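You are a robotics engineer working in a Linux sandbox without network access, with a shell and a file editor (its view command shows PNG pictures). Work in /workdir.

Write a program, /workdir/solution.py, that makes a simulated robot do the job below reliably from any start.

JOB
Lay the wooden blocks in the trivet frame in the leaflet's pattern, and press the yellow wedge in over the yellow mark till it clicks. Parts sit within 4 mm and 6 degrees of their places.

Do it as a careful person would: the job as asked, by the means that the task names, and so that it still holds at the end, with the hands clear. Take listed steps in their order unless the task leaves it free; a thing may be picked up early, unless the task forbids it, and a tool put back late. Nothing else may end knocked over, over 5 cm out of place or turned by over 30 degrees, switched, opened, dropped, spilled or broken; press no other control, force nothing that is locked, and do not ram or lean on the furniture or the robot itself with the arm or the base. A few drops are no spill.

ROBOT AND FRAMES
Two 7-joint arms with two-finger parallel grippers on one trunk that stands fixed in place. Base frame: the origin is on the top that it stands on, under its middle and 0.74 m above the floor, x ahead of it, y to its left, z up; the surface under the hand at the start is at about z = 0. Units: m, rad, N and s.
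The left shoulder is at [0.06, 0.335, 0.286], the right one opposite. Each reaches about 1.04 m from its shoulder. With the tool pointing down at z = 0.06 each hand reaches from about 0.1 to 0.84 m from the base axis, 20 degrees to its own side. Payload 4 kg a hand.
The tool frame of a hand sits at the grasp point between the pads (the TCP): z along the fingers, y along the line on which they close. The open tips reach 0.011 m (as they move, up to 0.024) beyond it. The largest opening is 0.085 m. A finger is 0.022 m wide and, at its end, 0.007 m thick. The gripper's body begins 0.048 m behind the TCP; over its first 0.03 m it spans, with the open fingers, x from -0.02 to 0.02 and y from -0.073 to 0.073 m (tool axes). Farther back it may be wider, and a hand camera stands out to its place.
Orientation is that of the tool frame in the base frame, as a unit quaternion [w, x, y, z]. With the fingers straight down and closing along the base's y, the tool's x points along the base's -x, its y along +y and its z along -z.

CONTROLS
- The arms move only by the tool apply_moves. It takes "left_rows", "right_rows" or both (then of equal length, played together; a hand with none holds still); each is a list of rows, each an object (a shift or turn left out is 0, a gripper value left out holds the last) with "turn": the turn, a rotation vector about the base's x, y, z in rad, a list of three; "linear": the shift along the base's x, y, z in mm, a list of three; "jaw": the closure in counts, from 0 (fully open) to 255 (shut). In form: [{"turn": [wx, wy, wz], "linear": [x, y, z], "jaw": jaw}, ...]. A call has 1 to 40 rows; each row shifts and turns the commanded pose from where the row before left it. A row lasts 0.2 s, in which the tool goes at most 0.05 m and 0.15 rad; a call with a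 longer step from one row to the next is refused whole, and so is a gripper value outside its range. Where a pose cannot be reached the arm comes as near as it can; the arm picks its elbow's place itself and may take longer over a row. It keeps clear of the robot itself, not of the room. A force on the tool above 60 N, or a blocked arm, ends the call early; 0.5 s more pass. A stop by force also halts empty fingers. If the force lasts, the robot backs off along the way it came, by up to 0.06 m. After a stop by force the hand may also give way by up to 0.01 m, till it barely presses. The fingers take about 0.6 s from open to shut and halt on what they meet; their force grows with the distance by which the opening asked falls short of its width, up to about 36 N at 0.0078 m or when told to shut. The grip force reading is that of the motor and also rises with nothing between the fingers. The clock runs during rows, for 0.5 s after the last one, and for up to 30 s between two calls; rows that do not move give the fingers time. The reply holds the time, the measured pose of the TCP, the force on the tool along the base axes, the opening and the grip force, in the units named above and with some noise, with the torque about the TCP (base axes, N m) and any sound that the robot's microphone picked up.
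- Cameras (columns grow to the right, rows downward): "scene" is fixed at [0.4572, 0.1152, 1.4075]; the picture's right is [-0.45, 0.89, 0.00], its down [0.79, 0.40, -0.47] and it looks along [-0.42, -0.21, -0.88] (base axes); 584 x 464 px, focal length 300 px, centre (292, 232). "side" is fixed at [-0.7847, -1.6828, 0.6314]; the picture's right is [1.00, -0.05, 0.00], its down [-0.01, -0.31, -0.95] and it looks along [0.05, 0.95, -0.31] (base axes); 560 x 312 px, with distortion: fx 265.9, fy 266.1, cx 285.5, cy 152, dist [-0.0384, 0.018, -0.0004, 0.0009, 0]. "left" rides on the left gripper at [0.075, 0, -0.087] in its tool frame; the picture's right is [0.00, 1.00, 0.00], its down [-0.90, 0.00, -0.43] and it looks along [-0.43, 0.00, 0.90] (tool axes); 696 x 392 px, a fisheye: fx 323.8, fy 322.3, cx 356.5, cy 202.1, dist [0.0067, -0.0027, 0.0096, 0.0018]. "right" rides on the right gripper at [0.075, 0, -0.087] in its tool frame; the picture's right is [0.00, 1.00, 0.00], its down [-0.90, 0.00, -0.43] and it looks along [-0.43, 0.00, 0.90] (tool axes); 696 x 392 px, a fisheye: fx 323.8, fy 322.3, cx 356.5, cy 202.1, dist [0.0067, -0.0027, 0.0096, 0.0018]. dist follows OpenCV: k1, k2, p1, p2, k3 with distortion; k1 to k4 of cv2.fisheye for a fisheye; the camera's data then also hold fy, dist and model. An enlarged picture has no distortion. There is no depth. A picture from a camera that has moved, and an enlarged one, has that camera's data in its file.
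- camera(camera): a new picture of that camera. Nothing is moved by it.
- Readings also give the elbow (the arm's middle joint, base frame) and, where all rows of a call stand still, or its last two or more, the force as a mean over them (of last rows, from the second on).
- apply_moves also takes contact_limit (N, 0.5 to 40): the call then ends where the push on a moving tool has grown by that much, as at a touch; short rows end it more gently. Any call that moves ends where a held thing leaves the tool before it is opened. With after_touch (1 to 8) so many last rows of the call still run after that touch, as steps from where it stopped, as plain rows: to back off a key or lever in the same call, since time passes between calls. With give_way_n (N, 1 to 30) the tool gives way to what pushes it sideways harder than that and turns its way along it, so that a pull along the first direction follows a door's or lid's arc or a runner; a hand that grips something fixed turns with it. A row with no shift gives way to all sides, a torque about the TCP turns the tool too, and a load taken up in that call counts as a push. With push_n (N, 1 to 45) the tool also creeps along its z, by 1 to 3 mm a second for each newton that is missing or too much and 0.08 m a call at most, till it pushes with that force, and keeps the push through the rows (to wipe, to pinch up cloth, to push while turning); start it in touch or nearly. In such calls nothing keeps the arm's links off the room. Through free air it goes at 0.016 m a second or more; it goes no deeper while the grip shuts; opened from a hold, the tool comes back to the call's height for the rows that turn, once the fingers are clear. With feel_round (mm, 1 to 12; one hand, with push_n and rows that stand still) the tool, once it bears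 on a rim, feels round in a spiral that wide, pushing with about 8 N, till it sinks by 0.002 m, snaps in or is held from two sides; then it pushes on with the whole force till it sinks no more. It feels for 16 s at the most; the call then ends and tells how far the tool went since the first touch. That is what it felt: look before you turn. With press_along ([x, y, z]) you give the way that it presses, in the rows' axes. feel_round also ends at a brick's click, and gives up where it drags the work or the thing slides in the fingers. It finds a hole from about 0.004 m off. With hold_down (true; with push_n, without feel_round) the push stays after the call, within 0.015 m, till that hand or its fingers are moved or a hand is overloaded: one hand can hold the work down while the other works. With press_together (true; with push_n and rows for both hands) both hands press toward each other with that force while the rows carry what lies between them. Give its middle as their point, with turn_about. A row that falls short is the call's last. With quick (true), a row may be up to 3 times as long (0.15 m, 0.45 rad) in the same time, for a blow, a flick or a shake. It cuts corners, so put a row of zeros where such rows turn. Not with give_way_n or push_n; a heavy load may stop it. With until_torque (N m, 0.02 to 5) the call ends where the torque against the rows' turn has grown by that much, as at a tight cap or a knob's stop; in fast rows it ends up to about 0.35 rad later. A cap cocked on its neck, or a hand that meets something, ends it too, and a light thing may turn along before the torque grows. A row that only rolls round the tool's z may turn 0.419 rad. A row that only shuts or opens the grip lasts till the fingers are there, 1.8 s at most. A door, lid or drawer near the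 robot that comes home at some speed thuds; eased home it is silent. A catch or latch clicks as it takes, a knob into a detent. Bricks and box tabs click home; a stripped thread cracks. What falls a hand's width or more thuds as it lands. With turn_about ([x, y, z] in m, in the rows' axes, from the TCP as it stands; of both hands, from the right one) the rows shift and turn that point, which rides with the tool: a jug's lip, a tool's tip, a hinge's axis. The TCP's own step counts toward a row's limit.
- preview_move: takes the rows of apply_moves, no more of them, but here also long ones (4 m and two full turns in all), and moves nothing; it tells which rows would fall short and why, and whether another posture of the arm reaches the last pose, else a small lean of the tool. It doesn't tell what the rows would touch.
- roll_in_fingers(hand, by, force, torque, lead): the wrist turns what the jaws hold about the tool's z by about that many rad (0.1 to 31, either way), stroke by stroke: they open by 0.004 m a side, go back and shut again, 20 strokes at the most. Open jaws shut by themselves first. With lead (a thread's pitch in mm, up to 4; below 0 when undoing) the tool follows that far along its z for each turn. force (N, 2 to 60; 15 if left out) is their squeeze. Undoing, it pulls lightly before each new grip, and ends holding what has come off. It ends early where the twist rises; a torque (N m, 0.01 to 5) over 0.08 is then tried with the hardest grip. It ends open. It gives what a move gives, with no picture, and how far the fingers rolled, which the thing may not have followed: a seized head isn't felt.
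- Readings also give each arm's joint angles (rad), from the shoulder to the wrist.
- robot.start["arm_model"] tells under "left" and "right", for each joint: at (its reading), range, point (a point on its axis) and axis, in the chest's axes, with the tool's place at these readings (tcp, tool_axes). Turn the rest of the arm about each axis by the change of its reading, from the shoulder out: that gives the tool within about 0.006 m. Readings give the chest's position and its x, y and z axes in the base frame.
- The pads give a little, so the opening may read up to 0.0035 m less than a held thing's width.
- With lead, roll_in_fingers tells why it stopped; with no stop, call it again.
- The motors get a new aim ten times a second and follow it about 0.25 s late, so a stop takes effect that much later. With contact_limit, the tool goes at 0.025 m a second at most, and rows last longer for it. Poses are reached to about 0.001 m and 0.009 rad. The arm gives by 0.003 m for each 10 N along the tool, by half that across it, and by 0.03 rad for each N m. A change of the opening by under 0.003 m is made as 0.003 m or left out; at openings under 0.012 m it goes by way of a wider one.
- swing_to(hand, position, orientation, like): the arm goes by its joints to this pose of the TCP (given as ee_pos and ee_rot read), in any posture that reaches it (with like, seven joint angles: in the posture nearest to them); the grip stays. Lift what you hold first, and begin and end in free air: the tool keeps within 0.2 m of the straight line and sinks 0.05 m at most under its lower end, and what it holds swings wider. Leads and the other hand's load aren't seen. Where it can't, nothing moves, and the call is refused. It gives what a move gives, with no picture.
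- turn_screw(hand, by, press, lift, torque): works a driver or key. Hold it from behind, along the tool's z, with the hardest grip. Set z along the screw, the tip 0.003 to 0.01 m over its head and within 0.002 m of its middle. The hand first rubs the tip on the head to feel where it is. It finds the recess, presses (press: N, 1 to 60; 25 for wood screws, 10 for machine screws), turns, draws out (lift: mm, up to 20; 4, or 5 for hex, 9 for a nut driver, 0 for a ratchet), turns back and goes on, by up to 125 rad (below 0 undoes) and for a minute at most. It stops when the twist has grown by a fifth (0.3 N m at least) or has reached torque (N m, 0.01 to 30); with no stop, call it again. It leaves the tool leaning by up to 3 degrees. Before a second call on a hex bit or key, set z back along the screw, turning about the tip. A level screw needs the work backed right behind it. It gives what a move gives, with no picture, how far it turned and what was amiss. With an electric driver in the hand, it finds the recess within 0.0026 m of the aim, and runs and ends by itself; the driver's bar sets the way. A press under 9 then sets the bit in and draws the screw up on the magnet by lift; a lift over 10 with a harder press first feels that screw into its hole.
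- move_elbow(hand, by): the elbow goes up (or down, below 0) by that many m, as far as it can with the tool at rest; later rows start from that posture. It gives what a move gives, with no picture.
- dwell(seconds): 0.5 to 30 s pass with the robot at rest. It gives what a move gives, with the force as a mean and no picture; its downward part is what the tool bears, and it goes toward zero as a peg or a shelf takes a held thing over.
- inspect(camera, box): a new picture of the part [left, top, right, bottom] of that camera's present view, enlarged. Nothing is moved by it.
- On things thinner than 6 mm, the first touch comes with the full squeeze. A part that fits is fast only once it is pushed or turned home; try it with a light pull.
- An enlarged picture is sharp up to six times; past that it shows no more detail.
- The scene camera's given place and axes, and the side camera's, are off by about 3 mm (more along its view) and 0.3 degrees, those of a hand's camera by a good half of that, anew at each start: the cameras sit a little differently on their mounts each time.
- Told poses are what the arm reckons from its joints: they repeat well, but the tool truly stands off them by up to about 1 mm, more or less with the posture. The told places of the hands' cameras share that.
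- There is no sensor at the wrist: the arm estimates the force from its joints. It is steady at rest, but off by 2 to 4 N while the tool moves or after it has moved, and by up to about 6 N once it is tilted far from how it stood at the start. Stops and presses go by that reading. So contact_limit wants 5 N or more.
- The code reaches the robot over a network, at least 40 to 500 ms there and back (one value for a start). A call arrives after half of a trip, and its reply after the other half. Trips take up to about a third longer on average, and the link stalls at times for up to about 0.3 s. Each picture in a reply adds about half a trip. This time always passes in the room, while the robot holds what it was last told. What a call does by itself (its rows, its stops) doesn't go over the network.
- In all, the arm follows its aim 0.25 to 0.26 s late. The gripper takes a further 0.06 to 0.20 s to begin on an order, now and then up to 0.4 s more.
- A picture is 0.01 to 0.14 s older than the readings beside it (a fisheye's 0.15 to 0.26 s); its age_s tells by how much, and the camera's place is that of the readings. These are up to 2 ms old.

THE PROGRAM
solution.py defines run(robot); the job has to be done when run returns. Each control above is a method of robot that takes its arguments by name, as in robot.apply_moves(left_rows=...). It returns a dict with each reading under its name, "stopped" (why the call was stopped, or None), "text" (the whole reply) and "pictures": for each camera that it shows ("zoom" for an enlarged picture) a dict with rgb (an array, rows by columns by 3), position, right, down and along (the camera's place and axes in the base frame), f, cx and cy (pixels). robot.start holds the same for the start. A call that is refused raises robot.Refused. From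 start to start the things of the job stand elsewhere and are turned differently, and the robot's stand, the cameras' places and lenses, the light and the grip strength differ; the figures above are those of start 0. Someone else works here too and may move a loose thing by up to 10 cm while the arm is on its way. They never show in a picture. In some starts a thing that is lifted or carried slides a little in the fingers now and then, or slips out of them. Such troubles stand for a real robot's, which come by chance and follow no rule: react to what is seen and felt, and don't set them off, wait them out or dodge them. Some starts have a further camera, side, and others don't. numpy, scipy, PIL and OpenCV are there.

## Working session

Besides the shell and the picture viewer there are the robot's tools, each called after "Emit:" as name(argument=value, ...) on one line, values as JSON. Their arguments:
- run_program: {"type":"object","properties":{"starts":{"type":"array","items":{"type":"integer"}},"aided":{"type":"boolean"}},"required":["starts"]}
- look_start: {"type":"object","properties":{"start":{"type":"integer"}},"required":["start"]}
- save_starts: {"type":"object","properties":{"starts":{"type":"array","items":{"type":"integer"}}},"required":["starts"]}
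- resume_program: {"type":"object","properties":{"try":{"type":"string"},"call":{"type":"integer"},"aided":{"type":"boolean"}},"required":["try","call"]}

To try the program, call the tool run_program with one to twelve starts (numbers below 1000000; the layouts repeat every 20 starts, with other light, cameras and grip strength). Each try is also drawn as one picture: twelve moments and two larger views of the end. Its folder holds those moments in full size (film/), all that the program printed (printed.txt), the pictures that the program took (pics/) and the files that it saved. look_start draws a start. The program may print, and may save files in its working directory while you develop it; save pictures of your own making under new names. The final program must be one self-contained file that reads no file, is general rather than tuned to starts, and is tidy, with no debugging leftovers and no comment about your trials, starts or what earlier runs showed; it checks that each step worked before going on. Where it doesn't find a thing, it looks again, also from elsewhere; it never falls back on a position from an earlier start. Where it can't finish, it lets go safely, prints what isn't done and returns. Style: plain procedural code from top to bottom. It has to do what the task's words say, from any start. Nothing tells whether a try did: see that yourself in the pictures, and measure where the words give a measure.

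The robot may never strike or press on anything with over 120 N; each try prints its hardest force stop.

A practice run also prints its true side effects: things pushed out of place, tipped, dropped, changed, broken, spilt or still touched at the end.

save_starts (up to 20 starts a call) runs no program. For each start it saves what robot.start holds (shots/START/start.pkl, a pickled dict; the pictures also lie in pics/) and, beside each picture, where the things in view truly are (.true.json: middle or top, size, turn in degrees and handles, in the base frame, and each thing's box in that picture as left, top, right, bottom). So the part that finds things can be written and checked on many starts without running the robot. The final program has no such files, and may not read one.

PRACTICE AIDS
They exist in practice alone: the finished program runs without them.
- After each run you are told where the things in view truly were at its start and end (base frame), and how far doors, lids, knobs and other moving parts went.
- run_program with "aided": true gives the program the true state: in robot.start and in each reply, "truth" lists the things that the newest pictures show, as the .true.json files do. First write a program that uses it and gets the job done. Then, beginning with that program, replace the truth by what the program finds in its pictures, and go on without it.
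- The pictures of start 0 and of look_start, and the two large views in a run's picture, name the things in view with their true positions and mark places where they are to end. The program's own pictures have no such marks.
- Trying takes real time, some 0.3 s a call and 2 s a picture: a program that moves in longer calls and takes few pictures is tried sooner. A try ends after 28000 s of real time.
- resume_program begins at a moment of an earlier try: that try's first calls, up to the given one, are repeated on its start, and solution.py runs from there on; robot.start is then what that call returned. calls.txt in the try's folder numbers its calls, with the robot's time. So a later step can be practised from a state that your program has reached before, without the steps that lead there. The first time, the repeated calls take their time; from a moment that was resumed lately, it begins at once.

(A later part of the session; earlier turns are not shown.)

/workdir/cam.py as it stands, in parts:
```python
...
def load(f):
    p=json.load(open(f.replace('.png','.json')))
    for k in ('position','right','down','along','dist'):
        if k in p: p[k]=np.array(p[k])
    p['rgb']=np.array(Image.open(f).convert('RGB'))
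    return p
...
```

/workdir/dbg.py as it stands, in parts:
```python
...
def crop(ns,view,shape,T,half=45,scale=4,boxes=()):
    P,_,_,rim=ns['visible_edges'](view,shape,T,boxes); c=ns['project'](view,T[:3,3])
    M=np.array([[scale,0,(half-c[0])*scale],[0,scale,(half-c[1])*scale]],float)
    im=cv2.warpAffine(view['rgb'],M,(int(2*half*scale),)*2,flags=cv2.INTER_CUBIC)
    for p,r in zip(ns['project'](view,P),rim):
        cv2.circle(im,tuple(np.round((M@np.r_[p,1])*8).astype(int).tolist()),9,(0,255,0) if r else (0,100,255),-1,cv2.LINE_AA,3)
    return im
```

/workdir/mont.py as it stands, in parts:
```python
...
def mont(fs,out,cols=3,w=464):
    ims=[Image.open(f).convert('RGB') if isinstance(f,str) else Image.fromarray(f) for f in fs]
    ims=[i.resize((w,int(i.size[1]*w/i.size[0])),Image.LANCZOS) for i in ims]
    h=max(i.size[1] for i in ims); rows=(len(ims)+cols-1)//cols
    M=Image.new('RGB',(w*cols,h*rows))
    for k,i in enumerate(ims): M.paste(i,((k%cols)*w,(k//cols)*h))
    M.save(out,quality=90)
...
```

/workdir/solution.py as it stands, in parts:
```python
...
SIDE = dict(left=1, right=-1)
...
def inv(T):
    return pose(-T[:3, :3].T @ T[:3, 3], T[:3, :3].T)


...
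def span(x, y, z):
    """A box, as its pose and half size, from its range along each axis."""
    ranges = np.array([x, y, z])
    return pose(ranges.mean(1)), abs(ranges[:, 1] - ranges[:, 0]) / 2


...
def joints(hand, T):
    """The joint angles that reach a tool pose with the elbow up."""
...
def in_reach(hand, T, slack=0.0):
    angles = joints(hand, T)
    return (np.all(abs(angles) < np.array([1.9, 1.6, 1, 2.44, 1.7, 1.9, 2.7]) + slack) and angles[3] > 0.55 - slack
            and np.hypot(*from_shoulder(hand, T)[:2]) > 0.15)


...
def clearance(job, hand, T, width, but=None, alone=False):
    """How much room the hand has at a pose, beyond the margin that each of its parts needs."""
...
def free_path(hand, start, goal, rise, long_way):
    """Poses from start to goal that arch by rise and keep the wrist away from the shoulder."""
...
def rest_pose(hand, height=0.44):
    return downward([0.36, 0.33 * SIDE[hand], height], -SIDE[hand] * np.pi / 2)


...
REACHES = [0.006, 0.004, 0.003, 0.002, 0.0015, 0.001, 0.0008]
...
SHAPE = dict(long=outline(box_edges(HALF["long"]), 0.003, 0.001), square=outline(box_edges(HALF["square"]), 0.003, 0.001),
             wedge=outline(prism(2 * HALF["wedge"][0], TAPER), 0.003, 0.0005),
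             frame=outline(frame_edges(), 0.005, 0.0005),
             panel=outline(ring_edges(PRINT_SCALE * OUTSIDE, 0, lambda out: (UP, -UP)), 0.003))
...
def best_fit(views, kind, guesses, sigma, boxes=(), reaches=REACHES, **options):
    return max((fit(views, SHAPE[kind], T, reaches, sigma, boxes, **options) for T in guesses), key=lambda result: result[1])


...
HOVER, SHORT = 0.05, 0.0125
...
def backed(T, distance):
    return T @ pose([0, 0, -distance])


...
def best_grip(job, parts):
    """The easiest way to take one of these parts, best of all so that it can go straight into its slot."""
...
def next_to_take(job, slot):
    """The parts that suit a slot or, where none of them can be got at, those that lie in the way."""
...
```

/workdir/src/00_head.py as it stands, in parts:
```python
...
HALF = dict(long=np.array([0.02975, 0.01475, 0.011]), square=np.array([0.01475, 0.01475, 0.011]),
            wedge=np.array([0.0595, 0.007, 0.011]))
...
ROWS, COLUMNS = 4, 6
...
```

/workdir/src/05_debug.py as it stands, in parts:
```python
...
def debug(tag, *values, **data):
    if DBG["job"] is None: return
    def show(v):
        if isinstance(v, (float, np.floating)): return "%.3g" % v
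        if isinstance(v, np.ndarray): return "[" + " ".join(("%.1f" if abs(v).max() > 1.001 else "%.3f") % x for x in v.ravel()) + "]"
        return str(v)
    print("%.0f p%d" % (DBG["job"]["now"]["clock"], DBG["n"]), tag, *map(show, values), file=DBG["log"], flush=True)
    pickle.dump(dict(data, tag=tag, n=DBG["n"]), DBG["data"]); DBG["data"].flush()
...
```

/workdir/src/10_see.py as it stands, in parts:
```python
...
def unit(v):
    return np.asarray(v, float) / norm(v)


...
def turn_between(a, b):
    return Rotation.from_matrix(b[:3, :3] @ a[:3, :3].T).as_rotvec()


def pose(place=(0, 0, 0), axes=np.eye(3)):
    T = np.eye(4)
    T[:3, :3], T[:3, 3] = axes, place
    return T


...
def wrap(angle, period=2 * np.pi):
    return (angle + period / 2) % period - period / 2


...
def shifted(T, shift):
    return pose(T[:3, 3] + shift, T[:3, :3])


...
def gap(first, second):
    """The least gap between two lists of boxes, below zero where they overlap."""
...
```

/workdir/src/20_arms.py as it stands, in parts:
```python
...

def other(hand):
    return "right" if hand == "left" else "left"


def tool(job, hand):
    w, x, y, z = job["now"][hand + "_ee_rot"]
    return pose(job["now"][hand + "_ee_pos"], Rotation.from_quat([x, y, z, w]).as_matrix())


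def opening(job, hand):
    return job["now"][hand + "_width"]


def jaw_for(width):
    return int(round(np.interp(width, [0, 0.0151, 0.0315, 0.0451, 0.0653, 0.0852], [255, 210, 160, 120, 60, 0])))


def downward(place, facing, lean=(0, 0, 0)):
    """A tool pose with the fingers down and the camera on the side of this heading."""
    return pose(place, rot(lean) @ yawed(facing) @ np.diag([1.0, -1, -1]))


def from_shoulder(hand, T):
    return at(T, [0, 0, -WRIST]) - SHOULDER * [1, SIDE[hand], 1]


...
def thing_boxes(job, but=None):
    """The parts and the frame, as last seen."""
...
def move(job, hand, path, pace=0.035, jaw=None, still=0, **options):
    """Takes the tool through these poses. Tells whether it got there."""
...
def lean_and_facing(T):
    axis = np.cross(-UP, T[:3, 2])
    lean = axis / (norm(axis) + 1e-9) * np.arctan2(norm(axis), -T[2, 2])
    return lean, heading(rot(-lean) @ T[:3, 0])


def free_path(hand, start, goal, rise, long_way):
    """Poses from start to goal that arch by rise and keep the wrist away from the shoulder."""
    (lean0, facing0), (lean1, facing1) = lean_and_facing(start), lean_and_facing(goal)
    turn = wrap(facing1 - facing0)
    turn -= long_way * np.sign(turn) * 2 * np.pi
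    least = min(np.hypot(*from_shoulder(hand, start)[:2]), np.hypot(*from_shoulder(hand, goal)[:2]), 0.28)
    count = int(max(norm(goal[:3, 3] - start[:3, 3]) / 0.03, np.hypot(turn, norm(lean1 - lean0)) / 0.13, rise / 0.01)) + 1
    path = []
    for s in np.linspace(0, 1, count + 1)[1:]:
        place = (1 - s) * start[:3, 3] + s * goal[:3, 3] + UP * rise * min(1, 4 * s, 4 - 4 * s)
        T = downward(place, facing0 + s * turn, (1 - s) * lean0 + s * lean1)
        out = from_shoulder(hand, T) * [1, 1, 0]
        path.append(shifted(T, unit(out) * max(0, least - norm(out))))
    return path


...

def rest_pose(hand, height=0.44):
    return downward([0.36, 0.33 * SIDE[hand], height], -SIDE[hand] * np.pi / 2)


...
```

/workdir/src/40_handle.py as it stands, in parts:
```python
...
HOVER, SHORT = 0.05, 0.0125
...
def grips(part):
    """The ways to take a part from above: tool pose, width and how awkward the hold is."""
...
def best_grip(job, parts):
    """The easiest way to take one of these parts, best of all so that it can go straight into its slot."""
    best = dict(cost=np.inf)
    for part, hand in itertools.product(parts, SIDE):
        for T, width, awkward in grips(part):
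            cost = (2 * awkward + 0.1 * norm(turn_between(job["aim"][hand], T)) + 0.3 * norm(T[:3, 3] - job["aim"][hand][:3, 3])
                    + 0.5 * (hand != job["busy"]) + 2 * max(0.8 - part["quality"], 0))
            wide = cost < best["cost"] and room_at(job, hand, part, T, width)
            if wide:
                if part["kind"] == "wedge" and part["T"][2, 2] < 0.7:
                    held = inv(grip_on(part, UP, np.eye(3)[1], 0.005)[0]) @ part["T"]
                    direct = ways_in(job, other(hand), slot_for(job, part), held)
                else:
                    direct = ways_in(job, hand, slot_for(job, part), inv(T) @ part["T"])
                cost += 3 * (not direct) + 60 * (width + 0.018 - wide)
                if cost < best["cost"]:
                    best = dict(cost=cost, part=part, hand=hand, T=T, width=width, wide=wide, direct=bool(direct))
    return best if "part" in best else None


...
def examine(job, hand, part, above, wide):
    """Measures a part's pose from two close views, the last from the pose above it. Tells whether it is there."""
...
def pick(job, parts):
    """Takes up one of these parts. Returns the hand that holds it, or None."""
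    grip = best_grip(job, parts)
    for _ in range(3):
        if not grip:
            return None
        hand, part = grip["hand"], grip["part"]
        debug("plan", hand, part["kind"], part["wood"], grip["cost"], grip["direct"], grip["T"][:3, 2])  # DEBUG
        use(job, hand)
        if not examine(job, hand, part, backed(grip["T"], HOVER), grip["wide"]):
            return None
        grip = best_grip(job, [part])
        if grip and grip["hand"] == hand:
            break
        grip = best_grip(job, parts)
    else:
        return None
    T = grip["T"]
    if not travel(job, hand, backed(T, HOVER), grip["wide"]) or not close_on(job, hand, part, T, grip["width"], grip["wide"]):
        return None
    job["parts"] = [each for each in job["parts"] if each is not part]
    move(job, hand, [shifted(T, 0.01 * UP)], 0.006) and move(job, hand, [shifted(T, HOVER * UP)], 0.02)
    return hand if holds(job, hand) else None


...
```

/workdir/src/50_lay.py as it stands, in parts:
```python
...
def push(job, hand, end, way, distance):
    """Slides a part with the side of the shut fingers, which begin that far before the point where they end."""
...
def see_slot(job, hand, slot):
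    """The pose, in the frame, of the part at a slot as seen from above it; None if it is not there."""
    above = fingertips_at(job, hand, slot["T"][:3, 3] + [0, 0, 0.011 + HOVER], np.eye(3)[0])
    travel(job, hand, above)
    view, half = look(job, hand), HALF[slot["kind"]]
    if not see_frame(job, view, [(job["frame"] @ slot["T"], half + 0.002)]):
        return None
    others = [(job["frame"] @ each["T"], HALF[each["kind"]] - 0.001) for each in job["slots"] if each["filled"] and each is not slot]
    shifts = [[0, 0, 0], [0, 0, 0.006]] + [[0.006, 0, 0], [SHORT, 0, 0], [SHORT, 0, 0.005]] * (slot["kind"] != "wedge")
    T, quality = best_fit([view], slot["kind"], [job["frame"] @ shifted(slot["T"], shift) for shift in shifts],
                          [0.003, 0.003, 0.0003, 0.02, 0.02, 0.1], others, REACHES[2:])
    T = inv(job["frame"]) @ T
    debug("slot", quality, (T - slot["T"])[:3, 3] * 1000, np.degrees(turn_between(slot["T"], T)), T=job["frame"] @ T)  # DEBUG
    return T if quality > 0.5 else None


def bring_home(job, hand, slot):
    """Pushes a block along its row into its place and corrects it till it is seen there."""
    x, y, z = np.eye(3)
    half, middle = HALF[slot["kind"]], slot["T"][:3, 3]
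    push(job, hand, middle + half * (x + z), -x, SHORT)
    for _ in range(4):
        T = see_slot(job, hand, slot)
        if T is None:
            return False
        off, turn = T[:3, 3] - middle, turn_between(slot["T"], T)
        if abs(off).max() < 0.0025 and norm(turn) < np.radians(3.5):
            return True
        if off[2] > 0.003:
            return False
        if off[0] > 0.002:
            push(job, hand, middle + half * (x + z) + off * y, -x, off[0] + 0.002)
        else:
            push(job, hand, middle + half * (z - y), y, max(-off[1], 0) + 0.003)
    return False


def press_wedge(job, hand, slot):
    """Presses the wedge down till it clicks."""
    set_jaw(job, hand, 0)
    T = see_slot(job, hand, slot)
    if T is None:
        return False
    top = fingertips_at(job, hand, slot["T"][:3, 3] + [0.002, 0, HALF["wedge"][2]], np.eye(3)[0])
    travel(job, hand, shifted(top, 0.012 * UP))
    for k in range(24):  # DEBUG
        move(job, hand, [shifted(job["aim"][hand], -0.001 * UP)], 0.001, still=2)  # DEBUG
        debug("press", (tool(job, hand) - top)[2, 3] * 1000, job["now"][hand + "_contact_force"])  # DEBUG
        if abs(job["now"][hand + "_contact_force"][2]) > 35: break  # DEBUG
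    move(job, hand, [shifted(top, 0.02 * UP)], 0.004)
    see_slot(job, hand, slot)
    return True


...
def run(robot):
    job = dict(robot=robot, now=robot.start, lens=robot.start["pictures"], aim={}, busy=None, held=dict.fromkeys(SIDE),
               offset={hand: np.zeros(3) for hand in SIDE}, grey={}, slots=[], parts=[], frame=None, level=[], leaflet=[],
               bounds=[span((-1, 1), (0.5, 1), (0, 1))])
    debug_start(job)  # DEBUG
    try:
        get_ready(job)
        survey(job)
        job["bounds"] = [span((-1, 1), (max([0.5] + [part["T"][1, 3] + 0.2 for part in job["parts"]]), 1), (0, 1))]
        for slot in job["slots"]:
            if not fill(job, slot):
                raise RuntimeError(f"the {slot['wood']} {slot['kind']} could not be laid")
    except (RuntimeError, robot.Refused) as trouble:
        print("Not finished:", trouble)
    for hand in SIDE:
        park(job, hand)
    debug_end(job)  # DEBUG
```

```bash
cd /workdir && ls runs/ && ls runs/009_start12 && head -60 runs/009_start12/log.txt && cat build.sh && cat t8.py
```

```text
002_start7
003_start7
004_start3
004_start7
005_start7
006_start0
006_start1
006_start2
006_start3
006_start4
006_start5
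007_start5
008_start0
008_start12
008_start15
008_start16
008_start17
008_start2
008_start5
008_start9
009_start12
calls.txt
data.pkl
film
film.png
log.txt
pics
printed.txt
solution.py
44 p11 survey 7 15 [0.266 0.066 0.018]
44 p11 plan right long walnut 0.589 True [-0.000 -0.000 -1.000]
58 p13 examine long walnut right [0.385 -0.294 0.020] [0.000 0.000 1.000] 0.796 [0.3 -0.9 -1.9]
64 p13 grip 0.0597 [-0.145 -0.019 -0.497]
71 p14 held 0.891 [-0.802 -0.225 0.855] [0.0 -1.6 -0.0]
71 p14 frame 0.77 [0.517 0.645 0.521] [-0.060 -0.073 0.074]
75 p14 down 6.98 True [-0.7 0.2 -1.0]
82 p14 push True [-0.2 0.3 -1.1] 0
84 p15 frame 0.776 [0.019 0.188 -0.082] [0.033 -0.028 -0.086]
84 p15 slot 0.735 [0.4 -1.2 0.2] [0.442 0.224 0.303]
84 p15 plan right long maple 0.151 True [0.000 -0.000 -1.000]
98 p17 examine long maple right [0.351 -0.111 0.022] [-0.000 -0.000 1.000] 0.882 [0.401 -0.195 0.323]
104 p17 grip 0.0597 [0.036 0.284 -0.519]
106 p17 reply right stopped in row 3 (right hand): the held thing left the tool; the commanded pose is now the measured one []
106 p17 lost right 0.0086
134 p25 survey 8 14 [0.266 0.066 0.018]
134 p25 plan right long maple 0.227 True [0.084 -0.010 -0.996]
150 p27 examine long maple right [0.358 -0.110 0.022] [-0.000 0.000 1.000] 0.882 [0.654 -0.206 0.467]
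156 p27 grip 0.0597 [-0.539 -0.074 0.325]
161 p28 held 0.939 [-0.105 -0.035 0.299] [0.009 -0.550 -0.005]
161 p28 frame 0.841 [1.2 1.6 0.7] [-0.069 0.111 -0.130]
165 p28 down 6.57 True [-0.739 -0.697 -0.822]
172 p28 push True [-1.2 -0.0 -0.8] 0
175 p29 frame 0.9 [-0.212 0.085 -0.097] [-0.029 0.016 0.021]
175 p29 slot 0.913 [-0.171 -0.223 0.008] [-1.4 0.3 -0.0]
175 p29 plan right long cherry 0.11 True [0.000 -0.000 -1.000]
180 p31 examine long cherry right [0.429 0.196 0.021] [0.000 -0.000 1.000] 0.756 [0.3 1.0 -0.1]
187 p31 grip 0.0597 [-1.2 0.8 -0.4]
192 p32 held 0.802 [-1.1 0.1 0.6] [-0.001 0.046 0.022]
192 p32 frame 0.862 [0.210 -0.230 -0.181] [0.012 -0.002 0.053]
196 p32 down 7.09 True [-0.7 -1.7 -0.8]
203 p32 push True [-0.865 0.269 -0.947] 0
206 p33 frame 0.905 [-0.507 0.054 0.138] [0.017 0.006 -0.032]
206 p33 slot 0.636 [-0.962 0.204 0.108] [-0.406 0.110 0.051]
206 p33 plan left square maple 0.835 True [0.482 -0.015 -0.876]
235 p41 survey 8 12 [0.266 0.065 0.018]
235 p41 plan left square maple 0.332 True [0.488 -0.019 -0.873]
275 p49 survey 8 12 [0.266 0.066 0.018]
275 p49 plan left square maple 0.323 True [0.485 -0.003 -0.874]
309 p57 survey 8 12 [0.266 0.066 0.018]
309 p57 plan left square maple 0.321 True [0.488 -0.013 -0.873]
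348 p65 survey 8 12 [0.266 0.066 0.018]
348 p65 plan left square maple 0.354 True [0.483 -0.008 -0.875]
386 p73 survey 8 12 [0.266 0.066 0.018]
386 p73 plan left square maple 0.317 True [0.483 -0.000 -0.875]
424 p81 survey 8 12 [0.266 0.066 0.018]
424 p81 plan left square maple 0.363 True [0.485 -0.028 -0.874]
463 p89 survey 8 12 [0.266 0.066 0.018]
463 p89 plan left square maple 0.333 True [0.485 -0.010 -0.874]
502 p97 survey 8 12 [0.266 0.066 0.018]
502 p97 plan left square maple 0.359 True [0.483 -0.011 -0.875]
541 p105 survey 8 12 [0.266 0.066 0.018]
541 p105 plan left square maple 0.315 True [0.484 -0.009 -0.875]
580 p113 survey 8 12 [0.266 0.066 0.018]
#!/bin/bash
cd /workdir
if [ "$1" = final ]; then cat src/00_head.py src/10_see.py src/20_arms.py src/30_find.py src/40_handle.py src/50_lay.py | grep -v '# DEBUG' > solution.py
else cat src/00_head.py src/05_debug.py src/10_see.py src/20_arms.py src/30_find.py src/40_handle.py src/50_lay.py > solution.py; fi
python -m pyflakes solution.py 2>/dev/null; python -c "import solution"; wc -l solution.py
from solution import *
import pickle,time
np.set_printoptions(precision=2,suppress=True,linewidth=150)
for s in (0,2,5,9,12,15,16,17):
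    job=pickle.load(open(f'/tmp/job{s}.pkl','rb'))
    job.update(now=dict(left_width=.085,right_width=.085),aim={h:rest_pose(h) for h in SIDE},busy=None,held=dict.fromkeys(SIDE),bounds=[span((-1, 1), (0.5, 1), (0, 1))])
    job["level"] = [T[:3, 3] for T in [job["frame"]] + [part["T"] for part in job["parts"]] if T[2, 2] > 0.99 and abs(T[2, 3] - job["frame"][2, 3] - 0.002) < 0.004]
    job['bounds'] = [span((-1, 1), (max([0.5] + [part['T'][1, 3] + 0.2 for part in job['parts']]), 1), (0, 1))]
    out=[];t=time.time()
    for slot in job['slots']:
        c=[p for p in job['parts'] if (p['kind'],p['wood'])==(slot['kind'],slot['wood'])]
        g=best_grip(job,c)
        if not g: out.append('NONE'+str([p['T'][:3,3] for p in c])+str([p['T'][:3,3] for p in next_to_take(job,slot)])); job['parts']=[p for p in job['parts'] if p is not c[0]]; slot['filled']=True; continue
        job['parts']=[p for p in job['parts'] if p is not g['part']]; job['busy']=g['hand']; o=g['hand'][0]
        if not g['direct']:
            job['held'][g['hand']]=dict(g['part'],T=inv(g['T'])@g['part']['T'],width=g['width']); F=free_places(job,g['hand'])
            o+='(tilt %d'%np.degrees(np.arccos(-g['T'][2,2]))
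            if F:
                g2=best_grip(job,[dict(g['part'],T=F[0]@job['held'][g['hand']]['T'])]); o+=' %s %s)'%(F[0][:2,3],g2 and (g2['hand'][0],g2['direct']))
            else: o+=' NOPLACE)'
            job['held']=dict.fromkeys(SIDE)
        slot['filled']=True; out.append(o)
    print(s,'%.1f'%(time.time()-t),*out)
```

View /workdir/start0/pics/000_scene.png

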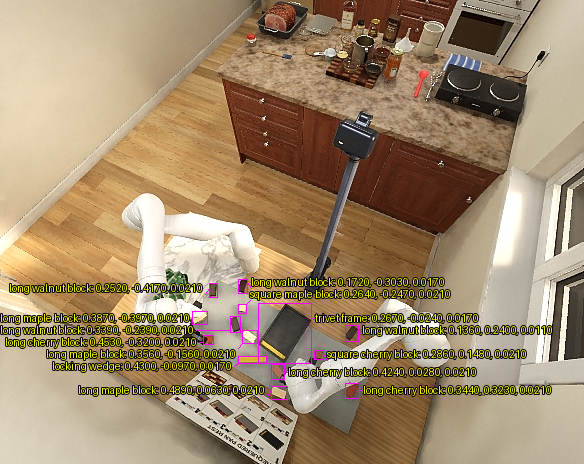

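```bash
cd /workdir && cat > rd.py <<'E'
import pickle
def read(run):
    f=open(f'runs/{run}/data.pkl','rb'); out=[]
    while True:
        try: out.append(pickle.load(f))
        except EOFError: return out
E
cat > t9.py <<'E'
from solution import *
from rd import read
np.set_printoptions(precision=3,suppress=True,linewidth=150)
D=[d for d in read('009_start12') if d['tag']=='survey'][2]
job=pickle.load(open('/tmp/job12.pkl','rb'))
job.update(parts=D['parts'],frame=D['frame'],slots=D['slots'],now=dict(left_width=.085,right_width=.085),aim={h:rest_pose(h) for h in SIDE},busy=None,held=dict.fromkeys(SIDE),bounds=[span((-1, 1), (0.6, 1), (0, 1))])
slot=next(s for s in job['slots'] if not s['filled'])
c=next_to_take(job,slot)
for p in c: print(p['T'][:3,3],p['T'][2,:3],p['quality'])
g=best_grip(job,c); hand=g['hand']; goal=backed(g['T'],HOVER); print(hand,goal,joints(hand,goal))
start=job['aim'][hand]
for rise,lw in itertools.product((0,.05,.12),(0,1)):
    path=free_path(hand,start,goal,rise,lw)
    rolls=[joints(hand,T)[6] for T in [start,*path]]
    print(rise,lw,abs(np.diff(rolls)).max(),[int(in_reach(hand,T,.2)) for T in path],min(clearance(job,hand,T,.085) for T in path), np.argmin([clearance(job,hand,T,.085) for T in path]),len(path))
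E
python t9.py
```

```text
[ 0.189 -0.192  0.019] [ 0.258 -0.415  0.873] 0.7905868827808245
[0.201 0.435 0.02 ] [0. 0. 1.] 0.670229317470358
left [[ 0.721 -0.493  0.488  0.151]
 [-0.555 -0.831 -0.019 -0.19 ]
 [ 0.415 -0.258 -0.873  0.087]
 [ 0.     0.     0.     1.   ]] [ 1.687  0.798  0.     1.561  0.649  0.937 -1.526]
0 0 0.16728166030411595 [1, 1, 1, 1, 1, 1, 1, 1, 1, 1, 1, 1, 1, 1, 1, 1, 1, 1, 1, 1, 1, 1, 1] -0.009640858865641543 16 23
0 1 6.2145761610654695 [1, 1, 1, 1, 1, 1, 1, 1, 1, 1, 1, 1, 1, 1, 1, 1, 1, 1, 1, 1, 0, 0, 0, 0, 0, 0, 0, 1, 1, 1, 1, 1, 1, 1, 1, 1, 1, 1, 1, 1, 1, 1] -0.009374208051170303 31 42
0.05 0 0.1614141959247003 [1, 1, 1, 1, 1, 1, 1, 1, 1, 1, 1, 1, 1, 1, 1, 1, 1, 1, 1, 1, 1, 1, 1] -0.009640858917522015 16 23
0.05 1 6.211502243739137 [1, 1, 1, 1, 1, 1, 1, 1, 1, 1, 1, 1, 1, 1, 1, 1, 1, 1, 1, 0, 0, 0, 0, 0, 0, 0, 1, 1, 1, 1, 1, 1, 1, 1, 1, 1, 1, 1, 1, 1, 1, 1] -0.009374208001445245 31 42
0.12 0 0.15477601236906874 [1, 1, 1, 1, 1, 1, 1, 1, 1, 1, 1, 1, 1, 1, 1, 1, 1, 1, 1, 1, 1, 1, 1] -0.009640858990154665 16 23
0.12 1 6.2080925887750595 [1, 1, 1, 1, 1, 1, 1, 1, 1, 1, 1, 1, 1, 1, 1, 1, 1, 1, 0, 0, 0, 0, 0, 0, 0, 1, 1, 1, 1, 1, 1, 1, 1, 1, 1, 1, 1, 1, 1, 1, 1, 1] -0.00937420793183021 31 42
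```

```bash
cd /workdir && python - <<'E'
import re
p='src/20_arms.py'; s=open(p).read()
a=s.index('def free_path'); b=s.index('def rest_pose')
s=s[:a]+'''def free_path(hand, start, goal, arch, long_way):
    """Poses from start to goal that arch by this much and keep the wrist away from the shoulder."""
    (lean0, facing0), (lean1, facing1) = lean_and_facing(start), lean_and_facing(goal)
    turn = wrap(facing1 - facing0)
    turn -= long_way * np.sign(turn) * 2 * np.pi
    least = min(np.hypot(*from_shoulder(hand, start)[:2]), np.hypot(*from_shoulder(hand, goal)[:2]), 0.28)
    count = int(max(norm(goal[:3, 3] - start[:3, 3]) / 0.03, np.hypot(turn, norm(lean1 - lean0)) / 0.13, norm(arch) / 0.01)) + 1
    path = []
    for s in np.linspace(0, 1, count + 1)[1:]:
        place = (1 - s) * start[:3, 3] + s * goal[:3, 3] + np.array(arch) * min(1, 4 * s, 4 - 4 * s)
        T = downward(place, facing0 + s * turn, (1 - s) * lean0 + s * lean1)
        out = from_shoulder(hand, T) * [1, 1, 0]
        path.append(shifted(T, unit(out) * max(0, least - norm(out))))
    return path


def route(job, hand, start, goal, width):
    """The clearest of a few ways through free air from start to goal; None if none is clear."""
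    held, things = job["held"][hand], thing_boxes(job)
    best, best_room = None, -0.004
    for arch, long_way in itertools.product(ARCHES, (0, 1)):
        path = free_path(hand, start, goal, arch, long_way)
        rolls = [joints(hand, T)[6] for T in [start, *path]]
        if abs(np.diff(rolls)).max() < 2 and all(in_reach(hand, T, 0.2) for T in path):
            room = min(clearance(job, hand, T, width) for T in path)
            if held:
                room = min(room, gap([(T @ held["T"], HALF[held["kind"]]) for T in path], things) - 0.005)
            if room > best_room + 0.002:
                best, best_room = path, room
            if room > 0.003:
                break
    return best


def travel(job, hand, goal, width=None):
    """Goes through free air to a pose. Tells whether it got there."""
    path = route(job, hand, job["aim"][hand], goal, max(opening(job, hand), width or 0))
    if path is None: debug("noroute", hand, job["aim"][hand][:3, 3], goal[:3, 3], start=job["aim"][hand], goal=goal, parts=job["parts"])  # DEBUG
    if path is None or not move(job, hand, path, 0.045, None if width is None else jaw_for(width), still=3):
        return False
    if norm(tool(job, hand)[:3, 3] - goal[:3, 3]) > 0.002:
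        job["aim"][hand] = tool(job, hand)
        return move(job, hand, [goal], still=3)
    return True


'''+s[b:]
s=s.replace('''def other(hand):''','''ARCHES = [(0, 0, 0), (0, 0, 0.05), (0.06, 0, 0.05), (0, 0, 0.12), (-0.06, 0, 0.05), (0.12, 0, 0.12)]


def other(hand):''')
open(p,'w').write(s)
p='src/40_handle.py'; s=open(p).read()
s=s.replace('''    for part, hand in itertools.product(parts, SIDE):
        for T, width, awkward in grips(part):
            cost = (2 * awkward + 0.1 * norm(turn_between(job["aim"][hand], T)) + 0.3 * norm(T[:3, 3] - job["aim"][hand][:3, 3])
                    + 0.5 * (hand != job["busy"]) + 2 * max(0.8 - part["quality"], 0))
''','''    for part, hand in itertools.product(parts, SIDE):
        doubt = (sum(1 + (tried == hand) for tried, place in job["failures"] if norm(place - part["T"][:3, 3]) < 0.02)
                 + 2 * max(0.8 - part["quality"], 0) + 5 * max(-0.05 - SIDE[hand] * part["T"][1, 3], 0)
                 + 0.4 * (hand != job["busy"]))
        for T, width, awkward in grips(part):
            cost = doubt + 2 * awkward + 0.1 * norm(turn_between(job["aim"][hand], T)) + 0.3 * norm((T - job["aim"][hand])[:3, 3])
''')
s=s.replace('''        if not examine(job, hand, part, backed(grip["T"], HOVER), grip["wide"]):
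            return None
''','''        job["failures"].append((hand, part["T"][:3, 3]))
        if not examine(job, hand, part, backed(grip["T"], HOVER), grip["wide"]):
            return None
        job["failures"].pop()
''')
s=s.replace('''part, T, grip["width"], grip["wide"]):
        return None''','''part, T, grip["width"], grip["wide"]):
        job["failures"].append((hand, part["T"][:3, 3]))
        return None''')
open(p,'w').write(s)
p='src/50_lay.py'; s=open(p).read()
s=s.replace('level=[], leaflet=[],','level=[], leaflet=[], failures=[],')
open(p,'w').write(s)
E
./build.sh; sed -i 's/busy=None,/busy=None,failures=[],/' t8.py t9.py; python t8.py
```

```text
1231 solution.py
0 2.2 r r r r r r(tilt 17 [0.39 0.08] ('r', True)) l l l(tilt 31 [0.39 0.08] ('l', True)) l r r l r(tilt 33 [0.42 0.04] ('r', True)) r
2 2.7 l l l l(tilt 21 [ 0.35 -0.1 ] ('l', True)) l r(tilt 0 [ 0.36 -0.1 ] ('l', True)) NONE[array([ 0.15, -0.38,  0.01])][array([ 0.21, -0.37,  0.02])] l l(tilt 17 [ 0.36 -0.11] ('l', True)) l l r(tilt 0 [ 0.36 -0.1 ] ('l', True)) r r(tilt 31 [ 0.36 -0.11] ('r', True)) r
5 2.2 r r r r l r r(tilt 31 [ 0.43 -0.04] ('r', True)) r r l l r l r(tilt 31 [ 0.41 -0.04] ('l', True)) r
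9 2.0 r r r r l l r(tilt 31 [ 0.33 -0.11] ('r', True)) l r(tilt 17 [ 0.33 -0.1 ] ('r', True)) r r l l l(tilt 31 [ 0.41 -0.08] ('l', True)) l
12 1.9 r r r l l l l(tilt 17 [0.37 0.14] ('l', True)) r r(tilt 28 [0.38 0.14] ('l', True)) r l(tilt 17 [ 0.37 -0.06] ('l', True)) l l r(tilt 17 [0.37 0.16] ('l', True)) r
15 1.7 l l l r r l r(tilt 31 [0.4  0.01] ('r', True)) r l l r r l r(tilt 31 [ 0.39 -0.02] ('r', True)) r
16 1.7 r r r r(tilt 31 [ 0.45 -0.11] ('r', True)) r r l(tilt 51 [ 0.45 -0.04] ('l', True)) l l l l l l l(tilt 31 [ 0.47 -0.03] ('l', True)) r
17 2.6 r r l r(tilt 31 [0.41 0.03] ('r', True)) l r NONE[array([0.12, 0.39, 0.01])][array([0.25, 0.38, 0.02])] r r l l(tilt 17 [0.41 0.02] ('l', True)) r(tilt 17 [0.41 0.02] ('r', True)) l r(tilt 31 [0.39 0.02] ('r', True)) NONE[array([ 0.33, -0.03,  0.02])][]
```

Emit:
run_program(starts=[12])

```text
start 12: the program ran to its end; ended at 208 s after 111 calls; force stops 0; side effects: none; picture: runs/010_start12/film.png
truly, at the start (base frame, m): trivet frame middle [0.266, 0.067, 0.019], turned -64.0 degrees; long walnut block middle [0.384, -0.294, 0.021], turned -8.0 degrees; long maple block middle [0.351, -0.111, 0.021], turned 98.0 degrees; long cherry block middle [0.481, -0.221, 0.021], turned 86.0 degrees; square maple block middle [0.201, 0.436, 0.021], turned 25.0 degrees; long cherry block middle [0.372, 0.402, 0.021], turned 78.0 degrees; long walnut block middle [0.47, -0.037, 0.021], turned 78.0 degrees; square maple block middle [0.189, -0.192, 0.019], turned -38.0 degrees; square cherry block middle [0.3, 0.26, 0.021], turned -89.0 degrees; long walnut block middle [0.135, 0.257, 0.011], turned -141.0 degrees; long maple block middle [0.421, -0.224, 0.021], turned -94.0 degrees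; square cherry block middle [0.286, 0.435, 0.021], turned -65.0 degrees; long maple block middle [0.478, 0.267, 0.021], turned 5.0 degrees; long cherry block middle [0.429, 0.196, 0.021], turned -96.0 degrees; long walnut block middle [0.186, -0.259, 0.019], turned 16.0 degrees; locking wedge middle [0.42, 0.07, 0.021], turned 0.0 degrees
truly, at the end (base frame, m): trivet frame middle [0.266, 0.067, 0.019], turned -64.0 degrees; long walnut block middle [0.277, 0.147, 0.029], turned 116.0 degrees; long maple block middle [0.303, 0.094, 0.029], turned 116.0 degrees; long cherry block middle [0.33, 0.039, 0.029], turned 116.0 degrees; square maple block middle [0.201, 0.436, 0.021], turned 25.0 degrees; long cherry block middle [0.372, 0.402, 0.021], turned 78.0 degrees; long walnut block middle [0.47, -0.037, 0.021], turned 78.0 degrees; square maple block middle [0.244, 0.146, 0.029], turned 26.0 degrees; square cherry block middle [0.3, 0.26, 0.021], turned -89.0 degrees; long walnut block middle [0.135, 0.257, 0.011], turned -141.0 degrees; long maple block middle [0.421, -0.224, 0.021], turned -94.0 degrees; square cherry block middle [0.286, 0.435, 0.021], turned -65.0 degrees; long maple block middle [0.478, 0.267, 0.021], turned 5.0 degrees; long cherry block middle [0.429, 0.196, 0.021], turned -96.0 degrees; long walnut block middle [0.186, -0.259, 0.019], turned 15.0 degrees; locking wedge middle [0.42, 0.07, 0.021], turned 0.0 degrees
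Not finished: laying failed
filled 3 pictures 26
```

```bash
cd /workdir && tail -22 runs/010_start12/log.txt; ls runs/010_start12/pics | tail -5; cat dbg.py; cat mont.py
```

```text
116 p17 down 6.99 True [-0.854 -0.747 -0.566]
123 p17 push True [-0.901 -0.546 -0.465] 0
126 p18 frame 0.802 [0.164 -0.379 -0.066] [0.056 0.001 0.025]
126 p18 slot 0.967 [0.019 -0.643 0.090] [0.428 0.076 0.033]
126 p18 plan right long cherry 0.374 True [0.000 0.000 -1.000]
136 p20 examine long cherry right [0.481 -0.221 0.020] [0.000 -0.000 1.000] 0.827 [-0.753 -0.060 -0.932]
143 p20 grip 0.0597 [0.6 -0.7 1.0]
148 p21 held 0.823 [1.2 -0.3 0.6] [-0.020 0.209 0.053]
148 p21 frame 0.87 [0.358 0.773 -0.025] [-0.029 0.039 0.017]
152 p21 down 5.56 True [0.339 -0.010 -0.458]
159 p21 push True [0.120 0.641 -0.368] 0
162 p22 frame 0.897 [-0.063 0.016 -0.088] [-0.014 0.013 0.002]
162 p22 slot 0.776 [0.744 -0.296 -0.194] [-2.2 0.7 -0.4]
162 p22 plan left square maple 1.43 True [0.487 -0.013 -0.873]
177 p24 examine square maple left [0.188 -0.193 0.020] [0.287 -0.413 0.865] 0.78 [-1.2 -1.3 0.1]
184 p24 grip 0.03 [-0.177 0.133 0.298]
190 p25 held 0.912 [1.5 -0.1 -0.7] [-0.0 -1.0 -0.0]
190 p25 frame 0.87 [-1.1 -1.1 0.7] [-0.062 -0.083 0.090]
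194 p25 down 7.59 True [-0.246 0.278 -0.311]
200 p25 push True [0.119 0.582 0.569] 0
203 p26 frame 0.818 [-0.078 0.406 -0.190] [0.020 -0.024 0.004]
203 p26 slot 0.833 [1.8 1.6 5.9] [0.292 0.134 -0.546]
117_zoom.png
125_left.json
125_left.png
135_left.json
135_left.png
import numpy as np, cv2
def crop(ns,view,shape,T,half=45,scale=4,boxes=()):
    P,_,_,rim=ns['visible_edges'](view,shape,T,boxes); c=ns['project'](view,T[:3,3])
    M=np.array([[scale,0,(half-c[0])*scale],[0,scale,(half-c[1])*scale]],float)
    im=cv2.warpAffine(view['rgb'],M,(int(2*half*scale),)*2,flags=cv2.INTER_CUBIC)
    for p,r in zip(ns['project'](view,P),rim):
        cv2.circle(im,tuple(np.round((M@np.r_[p,1])*8).astype(int).tolist()),9,(0,255,0) if r else (0,100,255),-1,cv2.LINE_AA,3)
    return im
import sys
from PIL import Image
def mont(fs,out,cols=3,w=464):
    ims=[Image.open(f).convert('RGB') if isinstance(f,str) else Image.fromarray(f) for f in fs]
    ims=[i.resize((w,int(i.size[1]*w/i.size[0])),Image.LANCZOS) for i in ims]
    h=max(i.size[1] for i in ims); rows=(len(ims)+cols-1)//cols
    M=Image.new('RGB',(w*cols,h*rows))
    for k,i in enumerate(ims): M.paste(i,((k%cols)*w,(k//cols)*h))
    M.save(out,quality=90)
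if __name__=='__main__': mont(sys.argv[4:],sys.argv[1],int(sys.argv[2]),int(sys.argv[3]))
```

```bash
cd /workdir && cat >> rd.py <<'E'
import glob, numpy as np
from cam import load
def views(run, ns):
    """picture number -> view"""
    D=read(run); files=sorted(glob.glob(f'runs/{run}/pics/*.png'), key=lambda f:int(f.split('/')[-1].split('_')[0]))
    files=[f for f in files if not f.split('/')[-1].startswith('000')]
    metas=[d for d in D if d['tag']=='picture']; cams=[(f,None) for f in files]; out={}
    import json
    js=[json.load(open(f[:-4]+'.json')) for f in files]; k=0
    for m in metas:
        while k<len(js) and np.linalg.norm(np.array(js[k]['position'])-m['position'])>2e-4: k+=1
        if k>=len(js): break
        out[m['n']]=(files[k],m); k+=1
    def get(n):
        f,m=out[n]; return dict(ns['make_view'](load(f),m['width'],m['offset']),name=m['hand'],file=f)
    return D,get
E
cat cam.py | head -20; cat > t10.py <<'E'
from solution import *
from rd import *; from dbg import crop; from mont import mont
np.set_printoptions(precision=2,suppress=True,linewidth=150)
D,get=views('010_start12',globals())
v=get(26); F=[d for d in D if d['tag']=='frame'][-1]['T']; slots=[d for d in D if d['tag']=='survey'][0]['slots']; slot=slots[3]
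others=[(F@s['T'],HALF[s['kind']]-.001) for s in slots[:3]]
ims=[]
for sh in ([0,0,0],[0,0,.006]):
    T,q=best_fit([v],'square',[F@shifted(slot['T'],sh)],[0.003, 0.003, 0.0003, 0.02, 0.02, 0.1], others, REACHES[2:])
    print(q,(inv(F)@T-slot['T'])[:3,3]*1000); ims.append(crop(globals(),v,SHAPE['square'],T,70,3,others))
ims.append(v['rgb'])
mont(ims,'/tmp/a.png',3,420)
E
python t10.py
```

```text
import numpy as np, json, cv2
from PIL import Image
def load(f):
    p=json.load(open(f.replace('.png','.json')))
    for k in ('position','right','down','along','dist'):
        if k in p: p[k]=np.array(p[k])
    p['rgb']=np.array(Image.open(f).convert('RGB'))
    return p
def project(pic,P):
    d=np.asarray(P,float)-pic['position']
    x,y,z=d@pic['right'],d@pic['down'],d@pic['along']
    if pic.get('model')=='fisheye':
        r=np.hypot(x,y)+1e-12; th=np.arctan2(r,z); k=pic['dist']
        s=th*(1+k[0]*th**2+k[1]*th**4+k[2]*th**6+k[3]*th**8)/r
    else: s=1/np.maximum(z,1e-6)
    return np.stack([pic['cx']+pic['f']*s*x,pic['cy']+pic.get('fy',pic['f'])*s*y],-1)
def ortho(pic,o,u,v,nu,nv):
    I,J=np.meshgrid(np.arange(nu),np.arange(nv))
    P=np.array(o)+I[...,None]*np.array(u)+J[...,None]*np.array(v)
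    uv=project(pic,P).astype(np.float32)-0.5
0.8058940438726273 [ 1.97 -1.54  0.1 ]
0.8329112662289833 [1.83 1.61 5.89]
```

View /tmp/a.png

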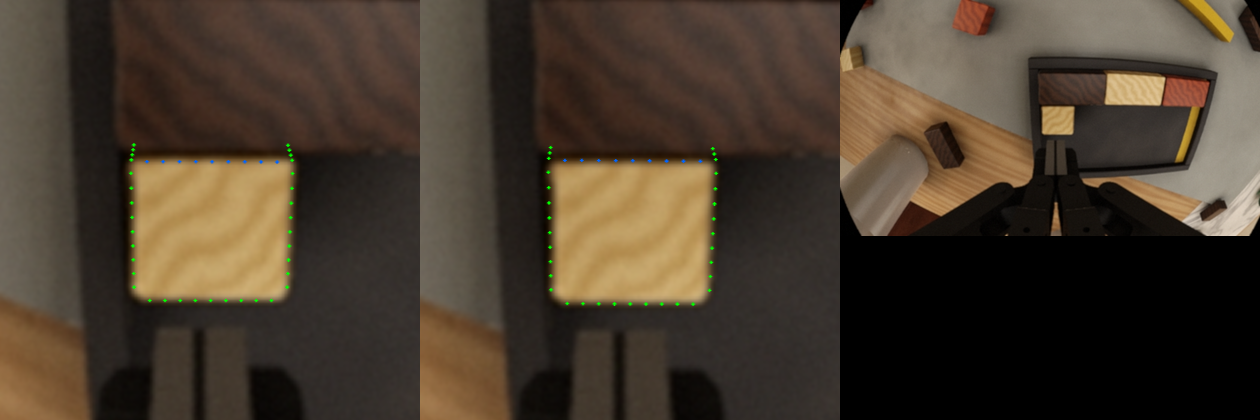

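```bash
cd /workdir && python - <<'E'
p='src/50_lay.py'; s=open(p).read()
s=s.replace('''    shifts = [[0, 0, 0], [0, 0, 0.006]] + [[0.006, 0, 0], [SHORT, 0, 0], [SHORT, 0, 0.005]] * (slot["kind"] != "wedge")
''','''    shifts = [[0, 0, 0]] + ([[0, 0, 0.003], [0, 0, 0.006]] if slot["kind"] == "wedge" else [[0.006, 0, 0], [SHORT, 0, 0]])
''')
a=s.index('def bring_home'); b=s.index('def press_wedge')
s=s[:a]+'''def bring_home(job, hand, slot):
    """Pushes a block along its row into its place and corrects it till it is seen there."""
    x, y, z = np.eye(3)
    half, middle = HALF[slot["kind"]], slot["T"][:3, 3]
    push(job, hand, middle + half * (x + z) - 0.0005 * x, -x, SHORT)
    for attempt in range(4):
        T = see_slot(job, hand, slot)
        if T is None:
            return False
        off, turn = T[:3, 3] - middle, abs(turn_between(slot["T"], T)[2])
        if abs(off[:2]).max() < 0.0015 + 0.0005 * attempt and turn < np.radians(2 + attempt):
            return True
        if off[0] > 0.0015 or slot["row"] == ROWS - 1:
            push(job, hand, middle + half * (x + z) + off * y - 0.002 * x, -x, off[0] + 0.002)
        else:
            push(job, hand, middle + half * (z - y) + off * x + 0.001 * y, y, max(-off[1], 0) + 0.003)
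    return False


'''+s[b:]
open(p,'w').write(s)
E
./build.sh
```

```text
1229 solution.py
```

Emit:
run_program(starts=[12])

```text
start 12: the program ran to its end; ended at 718 s after 418 calls; force stops 0; side effects: none; picture: runs/011_start12/film.png
truly, at the start (base frame, m): trivet frame middle [0.266, 0.067, 0.019], turned -64.0 degrees; long walnut block middle [0.384, -0.294, 0.021], turned -8.0 degrees; long maple block middle [0.351, -0.111, 0.021], turned 98.0 degrees; long cherry block middle [0.481, -0.221, 0.021], turned 86.0 degrees; square maple block middle [0.201, 0.436, 0.021], turned 25.0 degrees; long cherry block middle [0.372, 0.402, 0.021], turned 78.0 degrees; long walnut block middle [0.47, -0.037, 0.021], turned 78.0 degrees; square maple block middle [0.189, -0.192, 0.019], turned -38.0 degrees; square cherry block middle [0.3, 0.26, 0.021], turned -89.0 degrees; long walnut block middle [0.135, 0.257, 0.011], turned -141.0 degrees; long maple block middle [0.421, -0.224, 0.021], turned -94.0 degrees; square cherry block middle [0.286, 0.435, 0.021], turned -65.0 degrees; long maple block middle [0.478, 0.267, 0.021], turned 5.0 degrees; long cherry block middle [0.429, 0.196, 0.021], turned -96.0 degrees; long walnut block middle [0.186, -0.259, 0.019], turned 16.0 degrees; locking wedge middle [0.42, 0.07, 0.021], turned 0.0 degrees
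truly, at the end (base frame, m): trivet frame middle [0.266, 0.067, 0.019], turned -64.0 degrees; long walnut block middle [0.29, 0.054, 0.029], turned -64.0 degrees; long maple block middle [0.304, 0.094, 0.029], turned 116.0 degrees; long cherry block middle [0.33, 0.04, 0.029], turned 116.0 degrees; square maple block middle [0.309, 0.013, 0.029], turned 26.0 degrees; long cherry block middle [0.223, 0.054, 0.029], turned -65.0 degrees; long walnut block middle [0.278, 0.148, 0.029], turned 116.0 degrees; square maple block middle [0.244, 0.148, 0.029], turned 26.0 degrees; square cherry block middle [0.217, 0.135, 0.029], turned -154.0 degrees; long walnut block middle [0.237, 0.095, 0.029], turned -64.0 degrees; long maple block middle [0.263, 0.041, 0.029], turned -64.0 degrees; square cherry block middle [0.283, -0.001, 0.029], turned -154.0 degrees; long maple block middle [0.196, 0.108, 0.029], turned -64.0 degrees; long cherry block middle [0.264, 0.108, 0.029], turned -64.0 degrees; long walnut block middle [0.249, -0.001, 0.029], turned 115.0 degrees; locking wedge middle [0.42, 0.07, 0.021], turned 0.0 degrees
Not finished: laying failed
filled 13 pictures 91
```

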